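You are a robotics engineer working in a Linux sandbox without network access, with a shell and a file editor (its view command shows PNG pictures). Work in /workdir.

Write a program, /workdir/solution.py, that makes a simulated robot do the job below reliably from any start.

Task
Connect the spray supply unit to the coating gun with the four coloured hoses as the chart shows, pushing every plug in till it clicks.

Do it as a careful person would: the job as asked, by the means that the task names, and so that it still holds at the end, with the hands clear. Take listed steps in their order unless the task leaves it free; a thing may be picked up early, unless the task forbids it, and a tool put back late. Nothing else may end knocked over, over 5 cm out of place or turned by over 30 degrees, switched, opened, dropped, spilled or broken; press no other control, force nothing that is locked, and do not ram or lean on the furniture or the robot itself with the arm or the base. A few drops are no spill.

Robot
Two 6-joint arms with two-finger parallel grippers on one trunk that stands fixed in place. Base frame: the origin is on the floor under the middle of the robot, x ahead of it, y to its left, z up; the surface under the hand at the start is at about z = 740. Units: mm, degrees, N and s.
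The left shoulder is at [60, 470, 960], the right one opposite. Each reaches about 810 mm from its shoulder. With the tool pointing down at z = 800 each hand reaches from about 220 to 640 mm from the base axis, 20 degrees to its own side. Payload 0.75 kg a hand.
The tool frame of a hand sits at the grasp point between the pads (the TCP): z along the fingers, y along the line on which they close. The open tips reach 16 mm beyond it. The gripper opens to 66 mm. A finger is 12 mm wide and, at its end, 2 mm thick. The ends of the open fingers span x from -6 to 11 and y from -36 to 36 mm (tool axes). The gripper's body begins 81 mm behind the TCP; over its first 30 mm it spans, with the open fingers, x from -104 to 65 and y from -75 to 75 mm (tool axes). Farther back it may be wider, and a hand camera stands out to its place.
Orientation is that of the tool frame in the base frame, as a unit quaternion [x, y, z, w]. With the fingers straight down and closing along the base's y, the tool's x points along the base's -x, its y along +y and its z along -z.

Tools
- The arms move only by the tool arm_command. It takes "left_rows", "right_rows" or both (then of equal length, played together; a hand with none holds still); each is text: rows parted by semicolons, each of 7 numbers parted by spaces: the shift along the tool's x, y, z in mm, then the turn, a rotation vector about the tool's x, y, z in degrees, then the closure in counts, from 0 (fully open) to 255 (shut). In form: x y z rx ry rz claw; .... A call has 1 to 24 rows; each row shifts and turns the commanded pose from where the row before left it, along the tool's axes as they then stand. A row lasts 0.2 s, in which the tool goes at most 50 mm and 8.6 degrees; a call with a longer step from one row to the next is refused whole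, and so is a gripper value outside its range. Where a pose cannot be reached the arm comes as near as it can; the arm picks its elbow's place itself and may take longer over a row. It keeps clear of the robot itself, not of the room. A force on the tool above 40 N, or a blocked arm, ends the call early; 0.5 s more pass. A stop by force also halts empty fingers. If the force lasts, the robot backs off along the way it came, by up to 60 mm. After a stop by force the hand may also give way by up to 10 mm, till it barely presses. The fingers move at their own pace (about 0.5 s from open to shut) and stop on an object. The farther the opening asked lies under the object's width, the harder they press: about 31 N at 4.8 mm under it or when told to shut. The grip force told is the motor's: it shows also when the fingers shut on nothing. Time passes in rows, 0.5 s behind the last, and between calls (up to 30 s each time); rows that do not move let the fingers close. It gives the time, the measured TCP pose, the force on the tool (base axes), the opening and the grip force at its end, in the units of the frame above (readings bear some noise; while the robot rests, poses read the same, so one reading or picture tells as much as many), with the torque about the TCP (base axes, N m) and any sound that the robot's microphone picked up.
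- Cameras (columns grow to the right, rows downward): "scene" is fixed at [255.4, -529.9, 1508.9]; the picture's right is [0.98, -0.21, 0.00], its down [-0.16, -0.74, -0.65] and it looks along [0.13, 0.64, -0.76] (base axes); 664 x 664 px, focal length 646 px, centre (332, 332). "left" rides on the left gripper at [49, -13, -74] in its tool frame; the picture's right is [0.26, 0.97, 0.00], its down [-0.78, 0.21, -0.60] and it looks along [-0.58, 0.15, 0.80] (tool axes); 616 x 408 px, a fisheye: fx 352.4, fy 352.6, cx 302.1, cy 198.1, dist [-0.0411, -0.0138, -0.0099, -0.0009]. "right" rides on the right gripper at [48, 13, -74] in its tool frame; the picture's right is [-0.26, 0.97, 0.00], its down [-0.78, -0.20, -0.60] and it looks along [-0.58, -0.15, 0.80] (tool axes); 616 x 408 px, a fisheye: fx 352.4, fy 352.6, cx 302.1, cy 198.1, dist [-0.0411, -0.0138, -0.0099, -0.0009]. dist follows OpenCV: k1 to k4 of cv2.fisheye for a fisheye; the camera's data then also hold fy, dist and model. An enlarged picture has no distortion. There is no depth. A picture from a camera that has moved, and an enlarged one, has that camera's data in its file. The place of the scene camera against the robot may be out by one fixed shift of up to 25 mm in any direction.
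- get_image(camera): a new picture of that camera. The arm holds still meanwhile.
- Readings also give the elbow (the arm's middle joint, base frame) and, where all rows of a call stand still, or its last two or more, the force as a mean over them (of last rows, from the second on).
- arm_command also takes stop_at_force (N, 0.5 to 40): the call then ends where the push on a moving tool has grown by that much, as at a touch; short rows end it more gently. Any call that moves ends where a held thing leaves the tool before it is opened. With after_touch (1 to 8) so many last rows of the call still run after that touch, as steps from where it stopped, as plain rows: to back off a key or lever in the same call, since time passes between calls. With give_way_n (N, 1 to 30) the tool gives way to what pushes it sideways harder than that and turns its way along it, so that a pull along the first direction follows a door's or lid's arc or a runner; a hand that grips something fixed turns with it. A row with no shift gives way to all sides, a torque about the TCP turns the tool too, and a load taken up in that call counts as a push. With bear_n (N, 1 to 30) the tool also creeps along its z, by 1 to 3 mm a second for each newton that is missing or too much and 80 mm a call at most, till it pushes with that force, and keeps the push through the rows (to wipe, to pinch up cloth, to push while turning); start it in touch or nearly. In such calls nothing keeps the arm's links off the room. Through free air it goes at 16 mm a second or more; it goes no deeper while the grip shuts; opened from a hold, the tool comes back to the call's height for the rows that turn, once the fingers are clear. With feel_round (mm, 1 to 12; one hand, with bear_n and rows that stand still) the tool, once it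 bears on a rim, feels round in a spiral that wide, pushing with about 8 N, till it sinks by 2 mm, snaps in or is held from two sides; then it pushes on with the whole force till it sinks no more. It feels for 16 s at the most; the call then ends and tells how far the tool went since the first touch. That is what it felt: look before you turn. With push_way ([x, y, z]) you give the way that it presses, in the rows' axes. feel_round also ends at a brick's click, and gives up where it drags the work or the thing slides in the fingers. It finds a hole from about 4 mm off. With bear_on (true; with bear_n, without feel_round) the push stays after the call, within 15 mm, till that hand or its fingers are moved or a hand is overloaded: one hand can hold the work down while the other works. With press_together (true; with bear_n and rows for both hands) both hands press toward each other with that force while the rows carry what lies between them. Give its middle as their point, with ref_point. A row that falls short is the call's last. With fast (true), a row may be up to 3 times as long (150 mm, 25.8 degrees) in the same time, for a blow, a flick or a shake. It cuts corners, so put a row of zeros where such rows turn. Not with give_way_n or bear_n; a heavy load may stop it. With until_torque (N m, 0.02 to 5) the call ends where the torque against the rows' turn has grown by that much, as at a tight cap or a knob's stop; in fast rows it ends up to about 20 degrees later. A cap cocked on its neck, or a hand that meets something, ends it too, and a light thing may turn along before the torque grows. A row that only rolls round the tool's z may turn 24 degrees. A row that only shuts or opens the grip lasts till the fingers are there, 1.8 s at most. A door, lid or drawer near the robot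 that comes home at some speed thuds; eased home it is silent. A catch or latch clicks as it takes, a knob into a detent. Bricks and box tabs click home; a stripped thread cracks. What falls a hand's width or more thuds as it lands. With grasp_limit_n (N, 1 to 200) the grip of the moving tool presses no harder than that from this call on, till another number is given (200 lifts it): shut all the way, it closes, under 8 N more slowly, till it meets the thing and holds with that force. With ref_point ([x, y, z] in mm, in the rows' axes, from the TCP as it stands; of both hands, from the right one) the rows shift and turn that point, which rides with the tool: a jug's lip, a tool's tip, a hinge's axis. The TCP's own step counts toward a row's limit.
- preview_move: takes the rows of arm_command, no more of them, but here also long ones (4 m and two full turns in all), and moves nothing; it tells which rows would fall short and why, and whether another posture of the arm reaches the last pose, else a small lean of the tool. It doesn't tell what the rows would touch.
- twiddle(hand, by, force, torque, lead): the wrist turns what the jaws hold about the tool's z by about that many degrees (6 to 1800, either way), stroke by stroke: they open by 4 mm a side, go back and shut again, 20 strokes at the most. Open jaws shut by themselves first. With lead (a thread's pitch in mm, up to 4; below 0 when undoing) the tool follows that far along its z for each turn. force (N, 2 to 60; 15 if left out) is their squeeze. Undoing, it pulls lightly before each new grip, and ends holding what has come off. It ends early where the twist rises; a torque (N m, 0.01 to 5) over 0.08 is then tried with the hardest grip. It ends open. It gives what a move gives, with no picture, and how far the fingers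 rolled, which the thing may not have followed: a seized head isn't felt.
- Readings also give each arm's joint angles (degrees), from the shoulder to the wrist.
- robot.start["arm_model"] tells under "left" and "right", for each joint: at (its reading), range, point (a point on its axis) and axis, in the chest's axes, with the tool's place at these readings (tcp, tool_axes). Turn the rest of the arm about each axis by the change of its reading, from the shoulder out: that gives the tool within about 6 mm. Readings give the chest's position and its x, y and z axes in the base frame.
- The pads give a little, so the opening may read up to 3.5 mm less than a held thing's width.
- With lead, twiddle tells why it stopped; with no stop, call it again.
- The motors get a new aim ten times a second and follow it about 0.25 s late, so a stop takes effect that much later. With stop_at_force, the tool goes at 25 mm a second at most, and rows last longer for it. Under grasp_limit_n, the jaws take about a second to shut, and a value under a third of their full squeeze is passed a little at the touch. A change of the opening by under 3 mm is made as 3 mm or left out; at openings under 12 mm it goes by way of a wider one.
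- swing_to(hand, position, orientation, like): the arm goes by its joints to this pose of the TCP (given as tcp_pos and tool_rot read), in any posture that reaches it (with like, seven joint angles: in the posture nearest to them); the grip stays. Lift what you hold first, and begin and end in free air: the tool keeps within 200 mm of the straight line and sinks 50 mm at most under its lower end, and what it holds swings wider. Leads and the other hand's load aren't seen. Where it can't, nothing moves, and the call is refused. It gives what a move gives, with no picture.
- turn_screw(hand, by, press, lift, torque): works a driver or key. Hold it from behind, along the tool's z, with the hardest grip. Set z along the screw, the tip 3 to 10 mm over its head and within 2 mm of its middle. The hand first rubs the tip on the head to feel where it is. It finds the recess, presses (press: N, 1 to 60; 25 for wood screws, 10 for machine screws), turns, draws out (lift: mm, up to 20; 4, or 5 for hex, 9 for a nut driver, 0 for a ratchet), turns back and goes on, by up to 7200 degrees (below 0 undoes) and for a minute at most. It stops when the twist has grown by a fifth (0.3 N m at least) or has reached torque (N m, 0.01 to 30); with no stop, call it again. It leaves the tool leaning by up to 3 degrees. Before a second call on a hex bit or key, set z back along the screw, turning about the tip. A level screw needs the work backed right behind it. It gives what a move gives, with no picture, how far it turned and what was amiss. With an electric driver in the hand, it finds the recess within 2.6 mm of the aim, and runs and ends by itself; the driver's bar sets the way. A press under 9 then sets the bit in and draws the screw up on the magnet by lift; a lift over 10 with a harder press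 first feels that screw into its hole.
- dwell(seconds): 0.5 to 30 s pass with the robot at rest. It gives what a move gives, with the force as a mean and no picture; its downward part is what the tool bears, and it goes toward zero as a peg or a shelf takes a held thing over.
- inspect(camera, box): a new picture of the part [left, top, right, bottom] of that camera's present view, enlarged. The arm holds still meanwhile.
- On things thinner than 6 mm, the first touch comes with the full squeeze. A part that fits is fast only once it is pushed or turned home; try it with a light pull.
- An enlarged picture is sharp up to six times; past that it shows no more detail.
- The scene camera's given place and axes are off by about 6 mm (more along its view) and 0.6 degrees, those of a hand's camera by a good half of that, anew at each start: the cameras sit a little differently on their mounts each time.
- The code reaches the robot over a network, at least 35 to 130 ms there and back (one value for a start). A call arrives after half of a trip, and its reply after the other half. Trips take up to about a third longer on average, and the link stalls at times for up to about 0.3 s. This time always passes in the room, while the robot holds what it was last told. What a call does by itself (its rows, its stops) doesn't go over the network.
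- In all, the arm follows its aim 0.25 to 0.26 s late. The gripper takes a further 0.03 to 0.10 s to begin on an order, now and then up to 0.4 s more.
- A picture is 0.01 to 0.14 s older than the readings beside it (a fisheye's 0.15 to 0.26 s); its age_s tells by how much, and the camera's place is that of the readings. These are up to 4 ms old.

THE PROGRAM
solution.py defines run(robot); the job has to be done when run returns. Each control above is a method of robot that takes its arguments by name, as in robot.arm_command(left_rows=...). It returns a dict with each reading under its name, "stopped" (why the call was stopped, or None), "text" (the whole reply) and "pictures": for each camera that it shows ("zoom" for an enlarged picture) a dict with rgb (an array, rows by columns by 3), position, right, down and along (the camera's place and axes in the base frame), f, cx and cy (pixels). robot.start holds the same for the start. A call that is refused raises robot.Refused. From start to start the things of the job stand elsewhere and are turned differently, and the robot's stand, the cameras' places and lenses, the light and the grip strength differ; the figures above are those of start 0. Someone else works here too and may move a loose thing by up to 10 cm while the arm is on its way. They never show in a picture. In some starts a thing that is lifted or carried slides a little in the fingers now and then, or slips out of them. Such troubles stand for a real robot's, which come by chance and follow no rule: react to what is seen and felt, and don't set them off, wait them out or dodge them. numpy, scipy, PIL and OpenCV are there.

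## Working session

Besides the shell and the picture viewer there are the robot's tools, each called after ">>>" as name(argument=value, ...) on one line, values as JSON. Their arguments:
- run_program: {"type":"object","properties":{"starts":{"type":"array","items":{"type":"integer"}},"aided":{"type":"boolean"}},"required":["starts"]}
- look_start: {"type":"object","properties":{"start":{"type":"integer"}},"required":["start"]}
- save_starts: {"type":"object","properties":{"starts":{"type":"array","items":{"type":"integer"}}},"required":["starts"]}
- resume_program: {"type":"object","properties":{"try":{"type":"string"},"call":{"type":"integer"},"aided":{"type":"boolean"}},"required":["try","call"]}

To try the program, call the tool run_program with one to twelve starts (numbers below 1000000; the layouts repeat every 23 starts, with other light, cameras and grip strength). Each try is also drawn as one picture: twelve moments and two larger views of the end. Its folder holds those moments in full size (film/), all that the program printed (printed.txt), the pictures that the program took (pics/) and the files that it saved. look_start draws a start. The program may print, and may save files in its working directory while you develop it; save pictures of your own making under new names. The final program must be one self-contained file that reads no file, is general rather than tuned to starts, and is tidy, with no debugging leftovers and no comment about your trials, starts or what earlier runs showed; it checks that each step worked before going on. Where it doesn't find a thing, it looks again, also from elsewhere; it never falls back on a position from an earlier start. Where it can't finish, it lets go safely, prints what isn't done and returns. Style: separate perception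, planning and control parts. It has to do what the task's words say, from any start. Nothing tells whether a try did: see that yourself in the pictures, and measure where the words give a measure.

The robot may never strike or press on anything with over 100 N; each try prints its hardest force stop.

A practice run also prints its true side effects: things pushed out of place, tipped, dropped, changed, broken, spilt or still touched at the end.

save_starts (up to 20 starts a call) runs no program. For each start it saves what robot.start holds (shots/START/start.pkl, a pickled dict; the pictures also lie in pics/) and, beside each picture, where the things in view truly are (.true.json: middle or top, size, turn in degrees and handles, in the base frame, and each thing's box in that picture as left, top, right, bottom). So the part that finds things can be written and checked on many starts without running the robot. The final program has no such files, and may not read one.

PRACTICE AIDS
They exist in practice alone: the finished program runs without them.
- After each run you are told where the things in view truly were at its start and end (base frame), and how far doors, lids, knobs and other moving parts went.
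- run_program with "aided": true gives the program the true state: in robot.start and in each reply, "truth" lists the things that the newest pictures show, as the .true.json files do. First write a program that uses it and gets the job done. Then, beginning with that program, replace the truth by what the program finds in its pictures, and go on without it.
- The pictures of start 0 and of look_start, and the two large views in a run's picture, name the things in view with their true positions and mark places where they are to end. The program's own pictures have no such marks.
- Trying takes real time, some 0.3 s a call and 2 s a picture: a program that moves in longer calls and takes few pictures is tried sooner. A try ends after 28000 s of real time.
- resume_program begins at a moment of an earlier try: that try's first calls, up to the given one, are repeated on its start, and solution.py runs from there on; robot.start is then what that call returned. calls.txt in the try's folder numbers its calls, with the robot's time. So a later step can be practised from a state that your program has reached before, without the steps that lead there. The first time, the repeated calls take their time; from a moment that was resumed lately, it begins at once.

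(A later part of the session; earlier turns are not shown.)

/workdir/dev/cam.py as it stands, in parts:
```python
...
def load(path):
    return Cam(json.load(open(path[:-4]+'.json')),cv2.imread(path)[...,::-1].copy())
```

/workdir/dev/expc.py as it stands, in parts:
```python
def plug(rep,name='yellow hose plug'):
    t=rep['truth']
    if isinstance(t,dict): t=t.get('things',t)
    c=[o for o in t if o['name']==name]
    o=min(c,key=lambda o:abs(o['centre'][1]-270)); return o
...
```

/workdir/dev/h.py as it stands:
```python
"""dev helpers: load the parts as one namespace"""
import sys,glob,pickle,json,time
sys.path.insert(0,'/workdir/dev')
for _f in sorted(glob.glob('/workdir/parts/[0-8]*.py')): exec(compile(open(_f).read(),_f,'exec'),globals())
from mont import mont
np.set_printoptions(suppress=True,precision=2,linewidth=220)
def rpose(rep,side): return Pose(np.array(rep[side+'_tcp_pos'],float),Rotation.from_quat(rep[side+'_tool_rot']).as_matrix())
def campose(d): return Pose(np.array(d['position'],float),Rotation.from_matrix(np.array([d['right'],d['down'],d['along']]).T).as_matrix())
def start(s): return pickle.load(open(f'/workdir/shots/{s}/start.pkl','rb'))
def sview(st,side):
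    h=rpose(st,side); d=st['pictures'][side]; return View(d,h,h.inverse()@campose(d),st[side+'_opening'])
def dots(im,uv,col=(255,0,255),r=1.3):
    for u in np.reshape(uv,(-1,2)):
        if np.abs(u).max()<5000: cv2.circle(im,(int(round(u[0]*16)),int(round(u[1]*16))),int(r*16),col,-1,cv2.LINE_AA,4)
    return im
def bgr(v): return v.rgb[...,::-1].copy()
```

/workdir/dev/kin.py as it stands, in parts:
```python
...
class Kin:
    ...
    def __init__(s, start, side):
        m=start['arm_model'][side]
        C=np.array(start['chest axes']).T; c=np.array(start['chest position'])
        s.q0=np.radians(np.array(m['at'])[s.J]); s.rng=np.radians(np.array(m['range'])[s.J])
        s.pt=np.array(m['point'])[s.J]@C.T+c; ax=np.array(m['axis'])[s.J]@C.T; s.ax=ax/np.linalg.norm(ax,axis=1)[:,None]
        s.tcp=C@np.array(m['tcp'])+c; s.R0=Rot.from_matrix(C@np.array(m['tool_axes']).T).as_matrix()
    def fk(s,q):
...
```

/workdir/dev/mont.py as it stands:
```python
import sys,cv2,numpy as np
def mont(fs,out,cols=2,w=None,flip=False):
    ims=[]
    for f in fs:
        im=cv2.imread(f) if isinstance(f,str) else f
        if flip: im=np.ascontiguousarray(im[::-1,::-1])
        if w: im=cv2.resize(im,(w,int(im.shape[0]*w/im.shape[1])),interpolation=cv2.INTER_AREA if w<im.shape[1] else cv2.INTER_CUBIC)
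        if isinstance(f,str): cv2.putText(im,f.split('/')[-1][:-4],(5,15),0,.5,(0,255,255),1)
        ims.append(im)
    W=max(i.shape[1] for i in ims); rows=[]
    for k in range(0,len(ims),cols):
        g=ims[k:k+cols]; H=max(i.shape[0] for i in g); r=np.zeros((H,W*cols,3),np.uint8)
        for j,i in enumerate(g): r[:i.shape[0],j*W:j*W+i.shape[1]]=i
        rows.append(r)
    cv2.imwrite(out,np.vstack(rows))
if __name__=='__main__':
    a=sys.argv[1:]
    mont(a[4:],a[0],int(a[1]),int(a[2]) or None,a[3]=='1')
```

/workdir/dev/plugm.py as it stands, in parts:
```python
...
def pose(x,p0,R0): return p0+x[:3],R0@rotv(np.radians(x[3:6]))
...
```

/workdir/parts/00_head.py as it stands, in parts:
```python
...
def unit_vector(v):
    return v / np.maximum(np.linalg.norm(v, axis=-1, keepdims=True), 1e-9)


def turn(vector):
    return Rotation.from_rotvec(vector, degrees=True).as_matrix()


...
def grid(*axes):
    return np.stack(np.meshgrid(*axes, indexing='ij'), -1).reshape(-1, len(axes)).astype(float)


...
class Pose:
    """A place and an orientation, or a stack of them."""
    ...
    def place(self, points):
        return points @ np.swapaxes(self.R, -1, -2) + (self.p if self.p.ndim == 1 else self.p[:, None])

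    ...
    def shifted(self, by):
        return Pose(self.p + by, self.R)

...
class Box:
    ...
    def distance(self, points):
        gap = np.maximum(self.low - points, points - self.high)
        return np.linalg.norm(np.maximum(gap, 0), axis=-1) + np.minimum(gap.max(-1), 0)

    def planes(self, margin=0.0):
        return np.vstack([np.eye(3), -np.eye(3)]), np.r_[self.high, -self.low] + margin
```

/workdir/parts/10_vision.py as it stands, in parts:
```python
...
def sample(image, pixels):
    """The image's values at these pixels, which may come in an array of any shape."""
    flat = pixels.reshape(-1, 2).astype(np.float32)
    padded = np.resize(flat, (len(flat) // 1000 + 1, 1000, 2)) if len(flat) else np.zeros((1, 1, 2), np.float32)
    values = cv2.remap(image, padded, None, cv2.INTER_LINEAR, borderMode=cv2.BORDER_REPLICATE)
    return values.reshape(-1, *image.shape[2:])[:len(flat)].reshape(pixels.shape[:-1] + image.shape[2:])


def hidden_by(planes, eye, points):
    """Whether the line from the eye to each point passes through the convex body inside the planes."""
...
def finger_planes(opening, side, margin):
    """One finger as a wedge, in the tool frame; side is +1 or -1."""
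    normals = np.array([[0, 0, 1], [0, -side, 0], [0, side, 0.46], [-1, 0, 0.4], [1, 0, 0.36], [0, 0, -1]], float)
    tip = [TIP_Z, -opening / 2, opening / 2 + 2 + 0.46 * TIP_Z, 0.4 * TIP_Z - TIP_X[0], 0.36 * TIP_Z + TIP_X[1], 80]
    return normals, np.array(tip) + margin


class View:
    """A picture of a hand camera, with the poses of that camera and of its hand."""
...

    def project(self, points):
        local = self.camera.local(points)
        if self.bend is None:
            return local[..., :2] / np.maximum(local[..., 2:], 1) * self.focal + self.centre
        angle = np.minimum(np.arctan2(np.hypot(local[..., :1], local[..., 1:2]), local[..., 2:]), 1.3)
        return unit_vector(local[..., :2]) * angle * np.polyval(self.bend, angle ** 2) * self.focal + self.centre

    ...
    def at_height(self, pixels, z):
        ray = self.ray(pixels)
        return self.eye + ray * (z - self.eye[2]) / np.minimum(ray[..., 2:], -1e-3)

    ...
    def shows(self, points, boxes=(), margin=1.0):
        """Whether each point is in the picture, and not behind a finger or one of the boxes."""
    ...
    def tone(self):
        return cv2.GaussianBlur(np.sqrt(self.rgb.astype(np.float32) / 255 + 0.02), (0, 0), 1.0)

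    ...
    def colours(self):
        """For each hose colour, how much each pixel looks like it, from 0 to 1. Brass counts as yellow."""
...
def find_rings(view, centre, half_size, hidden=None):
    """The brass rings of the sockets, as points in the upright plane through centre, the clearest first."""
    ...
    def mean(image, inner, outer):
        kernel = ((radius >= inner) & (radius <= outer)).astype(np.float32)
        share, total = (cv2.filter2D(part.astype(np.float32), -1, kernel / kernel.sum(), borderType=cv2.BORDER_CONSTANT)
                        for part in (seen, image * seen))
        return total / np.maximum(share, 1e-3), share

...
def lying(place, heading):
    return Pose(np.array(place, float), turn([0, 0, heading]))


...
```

```bash
cd /workdir; cat > parts/12_bench.py <<'EOF'


def clutter(view, colour, plug, boxes):
    """What else lies round a plug: points on the tops of the other hoses and plugs."""
    steps = np.arange(-64, 64.1, 1.0)
    level = lying([*plug.p[:2], plug.p[2] - 3], plug.heading)
    local = grid(steps, steps, [0]).reshape(len(steps), len(steps), 3)
    points = level.place(local)
    body = Box(np.array([-PLUG_HALF, -HEX_RADIUS, -HEX_RADIUS]), np.array([PLUG_HALF, HEX_RADIUS, HEX_RADIUS]))
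    seen = view.shows(points, boxes) & ~hidden_by(body.planes(1.0), plug.local(view.eye), plug.local(points))
    own_hose = (local[..., 0] < -15) & (np.abs(local[..., 1]) < 3 - 0.2 * local[..., 0])
    pixels = view.project(points)
    found = []
    for name, image in view.colours.items():
        covered = (sample(image, pixels) > 0.6) & seen & ~(own_hose & (name == colour))
        inside = cv2.distanceTransform(covered.astype(np.uint8), cv2.DIST_L2, 3)
        thick = cv2.dilate((inside > 6).astype(np.uint8), np.ones((9, 9), np.uint8))
        top = np.where(thick, np.minimum(6 + 2 * inside, 15), np.minimum(3 + 2 * inside, 7)) - 4.5
        found.append((points + top[..., None] * Z_AXIS)[::2, ::2][inside[::2, ::2] > 1.2])
    return np.vstack(found)


def socket_row(view, unit):
    """The longest row of the unit's sockets in the view, from left to right. The supply unit has the light face."""
    ahead = np.array([view.eye[0] + 250, view.eye[1], SOCKET_Z])
    pixels = view.project(find_rings(view, ahead, (300, 130)))
    rings = []
    for ring in sorted(view.at_height(pixels, SOCKET_Z), key=lambda point: -point[1]):
        light, beside = (np.median(sample(view.tone[..., 1], view.project(ring + grid([0], ys, [-2, 0, 2]))))
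                         for ys in ([-7, 7], [-20, 20]))
        if (beside > 0.88 * light) == (unit == 'supply'):
            rings.append(ring)
    rows = []
    for ring in rings:
        row = next((row for row in rows if abs(row[-1][1] - ring[1] - SOCKET_PITCH) < 6
                    and abs(row[-1][0] - ring[0]) < 11), None)
        if row is None:
            rows.append([ring])
        else:
            row.append(ring)
    return np.array(max(rows, key=len, default=[]))


class Bench:
    """Where the two units stand, and how each hand truly lies against its readings."""

    def __init__(self):
        self.middles = {}
        self.errors = {side: Pose(np.zeros(3)) for side in ('left', 'right')}
        self.sightings = []

    def socket(self, unit, index):
        return np.array([*self.middles[unit], SOCKET_Z]) + (1.5 - index) * SOCKET_PITCH * Y_AXIS

    def true_pose(self, side, read):
        return Pose(read.p + self.errors[side].p, self.errors[side].R @ read.R)

    def read_pose(self, side, true):
        return Pose(true.p - self.errors[side].p, self.errors[side].R.T @ true.R)

    def boxes(self):
        boxes = []
        for unit, (x, y) in self.middles.items():
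            for set_back, height in ((0, UNIT_HEIGHT[unit]), UNIT_TOP_LOAD[unit]):
                boxes.append(Box(np.array([x + set_back, y - UNIT_HALF_WIDTH + set_back, TABLE - 50]),
                                 np.array([x + UNIT_DEPTH, y + UNIT_HALF_WIDTH - set_back, TABLE + height])))
        return boxes

    def add_row(self, side, view, unit, row):
        """Takes in a whole row of sockets as a hand saw it, and fits everything anew."""
        self.middles.setdefault(unit, row.mean(0)[:2])
        sockets = [(unit, index) for index in range(len(row))]
        self.sightings.append((side, view, self.read_pose(side, view.hand), sockets, view.project(row)))
        units = list(self.middles)

        def misses(values):
            for side_, error in zip(self.errors, values[:12].reshape(2, 6)):
                self.errors[side_] = Pose(error[:3], turn(error[3:]))
            self.middles = dict(zip(units, values[12:].reshape(-1, 2)))
            parts = [values[:12] / np.tile([4, 4, 4, 4, 4, 6], 2)]
            for side_, seen, read, names, pixels in self.sightings:
                moved = seen.from_hand(self.true_pose(side_, read))
                parts.append((moved.project(np.array([self.socket(*name) for name in names])) - pixels).ravel() / 1.5)
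            return np.concatenate(parts)

        misses(least_squares(misses, np.r_[np.zeros(12), np.ravel([self.middles[name] for name in units])]).x)
EOF
python3 - <<'EOF'
s=open('/workdir/parts/10_vision.py').read()
s=s.replace('''    def project(self, points):''','''    def from_hand(self, hand):
        return View(self.picture, hand, self.mount, self.opening)

    def project(self, points):''')
open('/workdir/parts/10_vision.py','w').write(s)
EOF
cat > parts/20_plan.py <<'EOF'


# ======================================================================================================
# Planning
# ======================================================================================================

def tool_axes(yaw, pitch, roll=0.0):
    """The tool's orientation. At yaw 0 a held plug points ahead; pitch leans the fingertips that way."""
    angles = np.stack(np.broadcast_arrays(yaw, roll, np.negative(pitch)), -1)
    return Rotation.from_euler('ZXY', angles, degrees=True).as_matrix() * [-1, 1, -1]


class Chain:
    """The joints of one arm."""
    MOVING = [0, 1, 3, 4, 5, 6]
    MARGIN = np.array([8, 5, 8, 8, 8, 4])
    LONGEST_REACH = 580.0  # from the shoulder to the wrist; farther out, friction swamps the force reading
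    HAND_LENGTH = 200.0

    def __init__(self, start, side):
        model = start['arm_model'][side]
        chest = Pose(np.array(start['chest position'], float), np.array(start['chest axes'], float).T)
        self.side = side
        self.outward = 1 if side == 'left' else -1
        self.rest = np.array(model['at'], float)[self.MOVING]
        self.limits = np.array(model['range'], float)[self.MOVING]
        self.points = chest.place(np.array(model['point'], float)[self.MOVING])
        self.axes = unit_vector(np.array(model['axis'], float)[self.MOVING] @ chest.R.T)
        self.tool = chest @ Pose(np.array(model['tcp'], float),
                                 Rotation.from_matrix(np.transpose(model['tool_axes'])).as_matrix())
        self.shoulder = np.array([60, self.outward * 470, 960.0])

    def forward(self, joints):
        """The tool's pose, and how it changes with each joint."""
        link, axes, points = Pose(np.zeros(3)), [], []
        for axis, point, angle in zip(self.axes, self.points, np.radians(joints - self.rest)):
            axes.append(link.R @ axis)
            points.append(link.place(point))
            swing = cv2.Rodrigues(axis * angle)[0]
            link = link @ Pose(point - swing @ point, swing)
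        tool = link @ self.tool
        return tool, np.hstack([np.cross(axes, tool.p - np.array(points)), self.HAND_LENGTH * np.array(axes)]).T

    def solve(self, pose, joints):
        """The joint angles for a pose, nearest to the given ones, and by how much they miss it."""
        for _ in range(25):
            tool, slopes = self.forward(joints)
            error = np.r_[pose.p - tool.p, self.HAND_LENGTH * cv2.Rodrigues(pose.R @ tool.R.T)[0].ravel()]
            miss = np.linalg.norm(error)
            if miss < 0.01:
                break
            step = slopes.T @ np.linalg.solve(slopes @ slopes.T + min(4 * miss, 400) * np.eye(6), error)
            joints = joints + np.degrees(step) * min(1, 0.3 / np.abs(step).max())
        return joints, miss

    def angles(self, pose):
        """Yaw, pitch and roll of the tool, with the yaw in the range that this wrist can turn through."""
        yaw, roll, pitch = Rotation.from_matrix(pose.R * [-1, 1, -1]).as_euler('ZXY', degrees=True)
        lowest = -180 - 40 * self.outward
        return np.array([(yaw - lowest) % 360 + lowest, -pitch, roll])

    def between(self, start, end, stride):
        """Poses from start to end, at most a stride and 7 degrees apart."""
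        first, last = self.angles(start), self.angles(end)
        count = int(max(np.linalg.norm(end.p - start.p) / stride, np.abs(last - first).sum() / 7)) + 1
        return [Pose(start.p + (end.p - start.p) * part, tool_axes(*(first + (last - first) * part)))
                for part in np.arange(1, count + 1) / count]

    def stretch(self, pose):
        return np.linalg.norm(pose.p - self.HAND_LENGTH * pose.R[..., 2] - self.shoulder, axis=-1)

    def reaches(self, pose):
        if self.stretch(pose) > self.LONGEST_REACH:
            return False
        joints = self.rest
        for waypoint in self.between(self.tool, pose, 1e3)[::-6][::-1]:
            joints, miss = self.solve(waypoint, joints)
        return miss < 1 and np.all((joints > self.limits[:, 0] + self.MARGIN) & (joints < self.limits[:, 1] - self.MARGIN))


def hand_points(opening):
    """Points on the fingers, the rail, the camera and the motor, in the tool frame."""
    parts = [grid([-26, 0, 26], np.linspace(-76, 76, 17), [-72, -102]),
             grid([-45, -70, -95, -120], [-30, 0, 30], [-90, -140]),
             grid([45, 68], [-28, 0, 28], [-68, -100]),
             grid([-42, 42], [-42, 42], [-130, -165, -200])]
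    for height in (0, 4, 9, 16, 24, 34, 44, 54, 64, 74):
        rise = min(height, 64)
        outer = opening / 2 + 2 + min(0.44 * height, 25)
        parts.append(grid(np.linspace(TIP_X[0] - 1 - 0.38 * rise, TIP_X[1] + 1 + 0.34 * rise, 3),
                          [-outer, -opening / 2, opening / 2, outer], [TIP_Z - height]))
    return np.vstack(parts)


def clearance(hands, opening, boxes):
    """How far the hand stays from the boxes, in each of a stack of poses. Errors grow from the tips up."""
    points = hand_points(opening)
    doubt = 0.03 * (TIP_Z - points[:, 2])
    return np.min([(box.distance(hands.place(points)) - doubt).min(-1) for box in boxes], axis=0)


def stacked(poses):
    return Pose(np.array([pose.p for pose in poses]), np.array([pose.R for pose in poses]))


def route(chain, start, goal, opening, boxes):
    """Waypoints from start to goal: straight if they are close, otherwise up, over and down."""
    wanted = min(12, clearance(stacked([start, goal]), opening, boxes).min() - 1)
    near = np.linalg.norm(goal.p - start.p) < 60 and np.abs(chain.angles(goal) - chain.angles(start)).max() < 30
    for height in [0] * int(near) + [TABLE + 100, TABLE + 130, TABLE + 160]:
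        ends = [end.shifted(-unit_vector(end.R[:, 2] - Z_AXIS) * 1.03 * max(height - end.p[2], 0)) for end in (start, goal)]
        stops = [start, *ends, goal]
        path = [pose for a, b in zip(stops, stops[1:]) for pose in chain.between(a, b, 12)]
        if clearance(stacked(path), opening, boxes).min() >= wanted:
            break
    return [stop for stop, last in zip(stops[1:], stops) if stop is goal or np.linalg.norm(stop.p - last.p) > 1]


def seated(socket):
    """The pose of a plug that is home in the socket."""
    return Pose(socket - HEX_HALF * X_AXIS)


def plug_box(socket):
    return Box(socket - [HEX_HALF + PLUG_HALF, HEX_RADIUS, HEX_RADIUS], socket + [0, HEX_RADIUS, HEX_RADIUS])


@dataclass(frozen=True)
class Grasp:
    """A way to take a lying plug: by its hexagon, or by its hose right behind the ferrule."""
    skew: float
    pitch: float
    roll: float
    along: float
    opening: float

    @property
    def on_hose(self):
        return self.along < -PLUG_HALF

    @property
    def hand(self):
        """The hand's pose in the plug's frame, with the fingertips as low as the table lets them."""
        axes = tool_axes(self.skew, self.pitch, self.roll)
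        pad = np.array([np.mean(TIP_X), 0, TIP_Z])
        corners = grid(TIP_X, [-self.opening / 2 - 1, self.opening / 2 + 1], [TIP_Z]) - pad
        depth = ((corners @ axes.T)[:, 2].min() + 6.2 + min(abs(self.roll) / 15, 1.2)) / -axes[2, 2]
        return Pose(self.along * X_AXIS - axes @ (pad - depth * Z_AXIS), axes)

    @property
    def depth(self):
        return TIP_Z - self.hand.local(self.along * X_AXIS)[2]


def either_way(*values):
    return sorted({sign * value for value in values for sign in (1, -1)})


PLUGGING_GRASPS = [Grasp(*values) for values in itertools.product(
    either_way(0, 10, 20), (22, 15, 30, 38), either_way(0, 10, 18), (-3, -7, 2), (28, 22))]
SHIFTING_GRASPS = [Grasp(*values) for values in itertools.chain(
    itertools.product((0, 15, -15, 180), either_way(0, 15), either_way(0, 15, 25), either_way(0, 7), (26, 22)),
    itertools.product((0, 15, -15, 180), either_way(0, 15), either_way(0, 20, 30, 38), (-31,), (15,)))]


def grasp_costs(grasps, plug, obstacles, boxes):
    """The hand's pose for each grasp, and a cost that grows with the risk of missing or of touching something."""
    level = lying(plug.p, plug.heading)
    hands = level @ stacked([grasp.hand for grasp in grasps])
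    costs = np.array([abs(grasp.skew) % 180 * (0.3 if grasp.opening < 25 else 0.12) + 0.08 * abs(grasp.roll)
                      + 0.8 * max(3 - grasp.depth, 0) ** 2 + (grasp.opening < 25) + 2 * (grasp.skew == 180)
                      + 3 * grasp.on_hose for grasp in grasps])
    openings = np.array([grasp.opening for grasp in grasps])
    for opening in set(openings):
        some = openings == opening
        chosen = Pose(hands.p[some], hands.R[some])
        room = clearance(chosen, opening, boxes)
        costs[some] += 0.25 * np.clip(7 - room, 0, None) ** 2
        local = np.einsum('gpi,gij->gpj', obstacles - chosen.p[:, None], chosen.R)
        local[..., 1] = np.abs(local[..., 1])
        normals, offsets = (np.delete(part, 1, 0) for part in finger_planes(opening, 1, 1.0))
        costs[some] += 0.5 * (offsets - local @ normals.T).min(-1, initial=3).clip(0).sum(1)
    return hands, costs


def plugging_pose(grip, socket, roll, short=0.0):
    """The hand's pose that holds the plug in the socket, or so much short of it; grip is the hand in the plug's frame."""
    return (seated(socket) @ Pose(np.zeros(3), turn([roll, 0, 0])) @ grip).shifted(-short * X_AXIS)


def best_roll(chain, grip, socket, boxes):
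    """The roll about the plug's axis that suits the arm best for plugging, and its cost."""
    upright = -chain.angles(grip)[2]
    leans = np.arange(-40, 41, 5.0)
    hands = stacked([plugging_pose(grip, socket, upright + lean) for lean in leans])
    stretch = chain.stretch(hands)
    costs = (0.0015 * leans ** 2 + 0.05 * np.clip(stretch - 520, 0, None) + 100 * (stretch > chain.LONGEST_REACH - 5)
             + 0.25 * np.clip(5 - clearance(hands, 24, boxes), 0, None) ** 2)
    return upright + leans[costs.argmin()], costs.min()


@dataclass(frozen=True, eq=False)
class Plan:
    side: str
    grasp: Grasp
    cost: float
    plugs_in: bool


def first_reachable(chain, bench, grasps, hands, costs, plugs_in):
    for k in np.argsort(costs)[:150]:
        if costs[k] > 60:
            break
        hand = bench.read_pose(chain.side, Pose(hands.p[k], hands.R[k]))
        if chain.reaches(hand) and chain.reaches(hand.shifted(-70 * hand.R[:, 2])):
            return Plan(chain.side, grasps[k], costs[k], plugs_in)
    return None


def plan_plugging(chain, bench, plug, obstacles, socket, boxes):
    """The best grasp with which this arm can take the plug and push it into the socket, if there is one."""
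    hands, costs = grasp_costs(PLUGGING_GRASPS, plug, obstacles, boxes)
    plugging = {}
    for k, grasp in enumerate(PLUGGING_GRASPS):
        key = grasp.pitch, grasp.along
        if key not in plugging:
            plugging[key] = best_roll(chain, replace(grasp, skew=0, roll=0).hand, socket, boxes)[1]
        costs[k] += plugging[key] + 0.06 * abs(grasp.pitch - 22) + 0.15 * abs(grasp.along + 3)
    costs += 0.03 * np.clip(chain.stretch(hands) - 530, 0, None) + 100 * (chain.stretch(hands) > chain.LONGEST_REACH)
    return first_reachable(chain, bench, PLUGGING_GRASPS, hands, costs, True)


def plan_shifting(chain, bench, plug, obstacles, boxes):
    """The best grasp with which this arm can move the plug to a better place, if there is one."""
    hands, costs = grasp_costs(SHIFTING_GRASPS, plug, obstacles, boxes)
    costs += [0.05 * abs(grasp.pitch) + 0.1 * abs(grasp.along) * (not grasp.on_hose) for grasp in SHIFTING_GRASPS]
    costs += 0.03 * np.clip(chain.stretch(hands) - 530, 0, None) + 100 * (chain.stretch(hands) > chain.LONGEST_REACH)
    return first_reachable(chain, bench, SHIFTING_GRASPS, hands, costs, False)
EOF
cat > dev/lay.py <<'EOF'
from h import *
LAY={0:(506,350),1:(506,250),2:(456,300),3:(506,350),4:(506,400),5:(456,400),6:(456,350),7:(456,300),8:(506,300),9:(456,300),10:(506,450),11:(556,350),12:(556,350),13:(506,350),14:(456,400),15:(506,250),16:(456,400),17:(506,250),18:(506,300),19:(456,300),20:(456,250),21:(506,300),22:(506,350)}
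WIRE={'blue':(0,2),'yellow':(1,0),'red':(2,3),'white':(3,1)}
def truebench(s):
    X,Y=LAY[s%23]; b=Bench(); b.middles={'supply':np.array([X+.5,Y-104.5]),'gun':np.array([X+.5,Y-350.])}; return b
def trueplugs(s):
    th={}
    for f in glob.glob(f'/workdir/shots/{s}/pics/*.true.json'):
        for o in json.load(open(f))['things']:
            if 'plug' in o['name']: th[(o['name'].split()[0],tuple(o['centre']))]=o
    out=[]
    for (c,p),o in th.items():
        h=(o['yaw']+90+90)%180-90   # -90..90
        h=h if (np.sin(np.radians(h))>0)==(p[1]>100) else h+180
        out.append((c,lying(p,(h+180)%360-180)))
    return out
if __name__=='__main__':
  for s in range(23):
    st=start(s); b=truebench(s); ch={k:Chain(st,k) for k in ('left','right')}; row=[]
    for c,p in sorted(trueplugs(s),key=lambda t:(t[1].p[1]<100,t[0])):
        u='supply' if p.p[1]>100 else 'gun'; so=b.socket(u,WIRE[c][u=='gun'])
        pl=[plan_plugging(k,b,p,np.zeros((0,3)),so,b.boxes()) for k in ch.values()]; pl=min([x for x in pl if x],key=lambda x:x.cost,default=None)
        f=lambda x:'%s(%d,%d,%d,%d)%.0f'%(x.side[0].upper(),x.grasp.skew,x.grasp.pitch,x.grasp.roll,x.grasp.along,x.cost) if x else 'NONE'
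        t=c[0]+':'+f(pl)
        if pl is None or pl.cost>10:
            q=[plan_shifting(k,b,p,np.zeros((0,3)),b.boxes()) for k in ch.values()]; t+='>'+f(min([x for x in q if x],key=lambda x:x.cost,default=None))
        row.append(t)
    print(s,' '.join(row))
EOF
time python3 dev/lay.py
```

```text
0 b:L(-20,38,-18,-3)21>L(180,0,30,-31)8 r:L(0,22,-18,-3)3 w:L(0,22,0,-3)0 y:L(0,22,0,-3)0 b:R(0,22,0,-3)1 r:R(0,22,0,-3)0 w:R(0,22,18,-3)6 y:L(0,38,0,-3)2
1 b:L(0,15,-10,-7)2 r:L(-20,15,-18,-7)7 w:L(0,22,0,-3)0 y:L(0,22,0,-3)0 b:R(0,22,0,-3)0 r:R(20,15,18,-3)6 w:R(0,22,0,-3)0 y:R(0,22,0,-3)1
2 b:L(-10,15,-18,-7)5 r:L(0,22,-10,-3)1 w:L(0,22,0,-3)0 y:L(0,22,0,-3)0 b:R(-10,15,0,-3)2 r:R(0,22,0,-3)0 w:R(0,22,0,-3)0 y:R(0,22,0,-3)1
3 b:L(0,22,0,-3)0 r:L(0,22,0,-3)0 w:L(0,22,0,-3)0 y:L(0,22,0,-3)0 b:R(0,22,0,-3)1 r:R(20,30,18,2)48>R(0,-15,0,0)1 w:R(0,30,0,-3)2 y:R(0,30,0,-3)3
4 b:L(-20,15,-18,-7)6 r:L(0,22,0,-3)0 w:L(0,22,-10,-3)1 y:L(0,22,0,-3)0 b:R(20,15,18,-7)12>R(0,-15,0,0)1 r:R(0,22,0,-3)1 w:L(0,22,10,-3)1 y:L(0,30,0,-3)1
5 b:L(0,22,0,-3)0 r:L(-20,15,-10,-7)4 w:L(-10,15,-18,-7)5 y:L(0,22,0,-3)0 b:R(0,22,0,-3)1 r:L(0,22,0,-3)1 w:R(0,15,18,-7)7 y:L(0,22,0,-3)0
6 b:L(0,15,-18,-7)4 r:L(0,22,0,-3)0 w:L(0,22,0,-3)0 y:L(0,22,0,-3)0 b:R(0,22,10,-3)1 r:R(0,22,10,-3)1 w:L(0,22,0,-3)0 y:L(0,38,0,-3)1
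7 b:L(0,22,0,-3)0 r:L(0,15,-18,-7)4 w:L(0,22,0,-3)0 y:L(0,22,0,-3)0 b:R(10,22,0,-3)1 r:R(20,15,18,-3)6 w:R(0,22,0,-3)0 y:R(0,22,0,-3)1
8 b:L(0,22,0,-3)0 r:L(-20,15,-18,-7)36>L(0,0,-25,0)5 w:L(0,22,0,-3)0 y:L(0,22,0,-3)0 b:R(0,22,0,-3)0 r:R(10,15,18,-3)5 w:R(0,38,0,-3)1 y:L(0,38,0,-3)1
9 b:L(0,22,0,-3)0 r:L(-10,22,-10,-3)2 w:L(0,22,0,-3)0 y:L(0,22,0,-3)0 b:R(20,30,18,-7)34>R(0,15,30,-31)7 r:R(0,15,0,-3)1 w:R(0,22,0,-3)0 y:R(0,22,0,-3)1
10 b:L(0,22,0,-3)0 r:L(-20,22,-18,-3)7 w:L(0,22,0,-3)0 y:L(0,22,0,-3)0 b:L(20,22,18,-7)9 r:L(0,38,0,-3)1 w:L(0,22,0,-3)0 y:L(0,38,0,-3)2
11 b:NONE>L(180,0,38,-31)16 r:L(0,22,0,-3)0 w:L(0,22,0,-3)0 y:L(0,22,0,-3)0 b:R(0,22,10,-3)4 r:L(0,38,0,-3)6 w:L(0,38,0,-3)3 y:R(0,30,0,-3)5
12 b:L(0,22,0,-3)0 r:L(0,22,0,-3)0 w:L(0,22,0,-3)0 y:L(0,22,0,-3)0 b:L(0,38,0,-3)4 r:NONE>R(0,-15,15,0)2 w:R(0,30,0,-3)3 y:L(10,38,0,-3)4
13 b:L(-10,22,-18,-3)6 r:L(0,22,0,-3)0 w:L(0,22,0,-3)0 y:L(0,22,0,-3)0 b:R(0,22,0,-3)1 r:R(0,15,10,-7)2 w:L(0,22,0,-3)1 y:L(0,30,0,-3)1
14 b:L(-10,15,-18,-7)5 r:L(0,22,-18,-3)3 w:L(0,22,0,-3)0 y:L(0,22,0,-3)0 b:R(0,22,0,-3)1 r:R(0,22,10,-3)2 w:L(0,38,0,-3)1 y:R(0,30,0,-3)4
15 b:L(-10,15,-18,-7)5 r:L(-20,15,-10,-7)4 w:L(0,22,0,-3)0 y:L(0,22,0,-3)0 b:R(0,22,0,-3)0 r:R(0,15,10,-3)2 w:R(0,22,0,-3)0 y:R(0,22,0,-3)1
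16 b:L(0,22,-18,-3)3 r:L(0,15,-18,-3)9 w:L(0,22,0,-3)0 y:L(0,22,0,-3)0 b:R(0,22,0,-3)1 r:L(0,22,10,-3)2 w:L(0,22,0,-3)0 y:L(0,22,0,-3)0
17 b:L(-20,38,-18,-3)25>L(0,0,-25,0)5 r:L(0,22,0,-3)0 w:L(0,22,0,-3)0 y:L(0,22,0,-3)0 b:R(0,22,0,-3)0 r:R(0,22,0,-3)0 w:R(0,22,0,-3)0 y:R(0,22,0,-3)1
18 b:L(0,22,0,-3)0 r:L(0,22,-10,-3)1 w:L(0,22,0,-3)0 y:L(0,22,0,-3)0 b:R(0,22,0,-3)0 r:R(0,15,18,-3)3 w:R(0,22,0,-3)1 y:R(0,30,0,-3)2
19 b:L(0,22,0,-3)0 r:L(-20,30,-18,-3)11>L(180,0,30,-31)8 w:L(0,22,-10,-3)1 y:L(0,22,0,-3)0 b:R(0,22,10,-3)1 r:R(0,15,0,-3)1 w:R(0,22,0,-3)0 y:L(0,30,0,-3)1
20 b:L(10,15,-10,-7)3 r:L(-10,22,-10,-3)2 w:L(0,22,0,-3)0 y:L(0,22,0,-3)0 b:R(10,15,18,-3)6 r:R(0,22,0,-3)0 w:R(0,22,0,-3)0 y:R(0,22,0,-3)0
21 b:L(-10,15,-18,-7)6 r:L(-10,15,-18,-7)5 w:L(0,22,0,-3)0 y:L(0,22,0,-3)0 b:R(0,22,0,-3)1 r:R(0,22,0,-3)0 w:R(10,22,10,-3)3 y:R(0,30,0,-3)2
22 b:L(0,22,-10,-3)1 r:L(-20,30,-18,-7)17>L(0,0,-25,-7)8 w:L(0,22,0,-3)0 y:L(0,22,0,-3)0 b:R(0,22,0,-3)1 r:R(0,22,0,-3)0 w:L(0,22,0,-3)1 y:L(0,30,0,-3)1
real	1m40.975s
user	1m32.858s
sys	0m7.717s
```

```bash
cd /workdir; ls; ls parts dev runs; wc -l parts/*; cat parts/00_head.py
```

```text
dev
parts
pics
runs
shots
solution.py
start0
tmp
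dev:
base.py
cam.py
exp1.py
exp2.py
exp3.py
exp4.py
exp5.py
expc.py
face.py
fing.py
fing2.py
h.py
handcal.py
kin.py
lags.py
lay.py
mont.py
plugm.py
scenecal.py
sil.py
stiff.py
t1.py
t2.py
t3.py
track.py

parts:
00_head.py
10_vision.py
12_bench.py
20_plan.py

runs:
002_start1
004_start0
005_start0
006_start0
006_start23
007_start0
008_start0
009_start0
010_start0
011_start0
012_start0
  102 parts/00_head.py
  348 parts/10_vision.py
   86 parts/12_bench.py
  238 parts/20_plan.py
  774 total
"""Connects the spray supply unit to the coating gun with four hoses, as the chart shows.

The file has three parts. Perception finds sockets, plugs and the chart in the pictures of the hand
cameras. Planning chooses hands, grasps and paths. Control moves the arms and checks every step.
Lengths are in mm and angles in degrees.
"""
import itertools
import re
from dataclasses import dataclass, field, replace
from functools import cached_property

import cv2
import numpy as np
from scipy.optimize import least_squares, linear_sum_assignment
from scipy.spatial.transform import Rotation

# The bench and the two units. The units face the robot; each has a row of four sockets.
TABLE = 740.0
SOCKET_Z = TABLE + 50.5
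SOCKET_PITCH = 46.0
RING_RADIUS = 11.0
HOLE_RADIUS = 3.3
UNIT_HALF_WIDTH = 107.0
UNIT_DEPTH = 110.0
UNIT_HEIGHT = {'supply': 110.0, 'gun': 90.0}
UNIT_TOP_LOAD = {'supply': (12.0, 125.0), 'gun': (15.0, 135.0)}  # gauges, gun: set back by, height

# A plug, in its own frame: the origin is the middle of the hexagon, x points to the tip.
HEX_RADIUS = 8.5
HEX_HALF = 12.8
PLUG_HALF = 23.0
FERRULE_END = 4.25
HOSE_LENGTH = 470.0
COLOURS = ('blue', 'yellow', 'red', 'white')

# The gripper, in the tool frame.
TIP_Z = 16.0
TIP_X = (-1.3, 9.0)
FULL_OPENING = 66.0

X_AXIS, Y_AXIS, Z_AXIS = np.eye(3)


def unit_vector(v):
    return v / np.maximum(np.linalg.norm(v, axis=-1, keepdims=True), 1e-9)


def turn(vector):
    return Rotation.from_rotvec(vector, degrees=True).as_matrix()


def turn_of(matrix):
    return Rotation.from_matrix(matrix).as_rotvec(degrees=True)


def grid(*axes):
    return np.stack(np.meshgrid(*axes, indexing='ij'), -1).reshape(-1, len(axes)).astype(float)


@dataclass(frozen=True, eq=False)
class Pose:
    """A place and an orientation, or a stack of them."""
    p: np.ndarray
    R: np.ndarray = field(default_factory=lambda: np.eye(3))

    def __matmul__(self, other):
        return Pose(self.p + other.p @ self.R.T, self.R @ other.R)

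    def inverse(self):
        return Pose(-self.p @ self.R, self.R.T)

    def place(self, points):
        return points @ np.swapaxes(self.R, -1, -2) + (self.p if self.p.ndim == 1 else self.p[:, None])

    def local(self, points):
        return (points - self.p) @ self.R

    def shifted(self, by):
        return Pose(self.p + by, self.R)

    def varied(self, change):
        """The pose after a shift, then a yaw, pitch and roll, all in its own axes."""
        change = np.asarray(change, float)
        return self @ Pose(change[..., :3], Rotation.from_euler('ZYX', change[..., 3:], degrees=True).as_matrix())

    @property
    def heading(self):
        return np.degrees(np.arctan2(self.R[1, 0], self.R[0, 0]))


@dataclass(frozen=True, eq=False)
class Box:
    """A block whose sides lie along the base axes."""
    low: np.ndarray
    high: np.ndarray

    def distance(self, points):
        gap = np.maximum(self.low - points, points - self.high)
        return np.linalg.norm(np.maximum(gap, 0), axis=-1) + np.minimum(gap.max(-1), 0)

    def planes(self, margin=0.0):
        return np.vstack([np.eye(3), -np.eye(3)]), np.r_[self.high, -self.low] + margin
```

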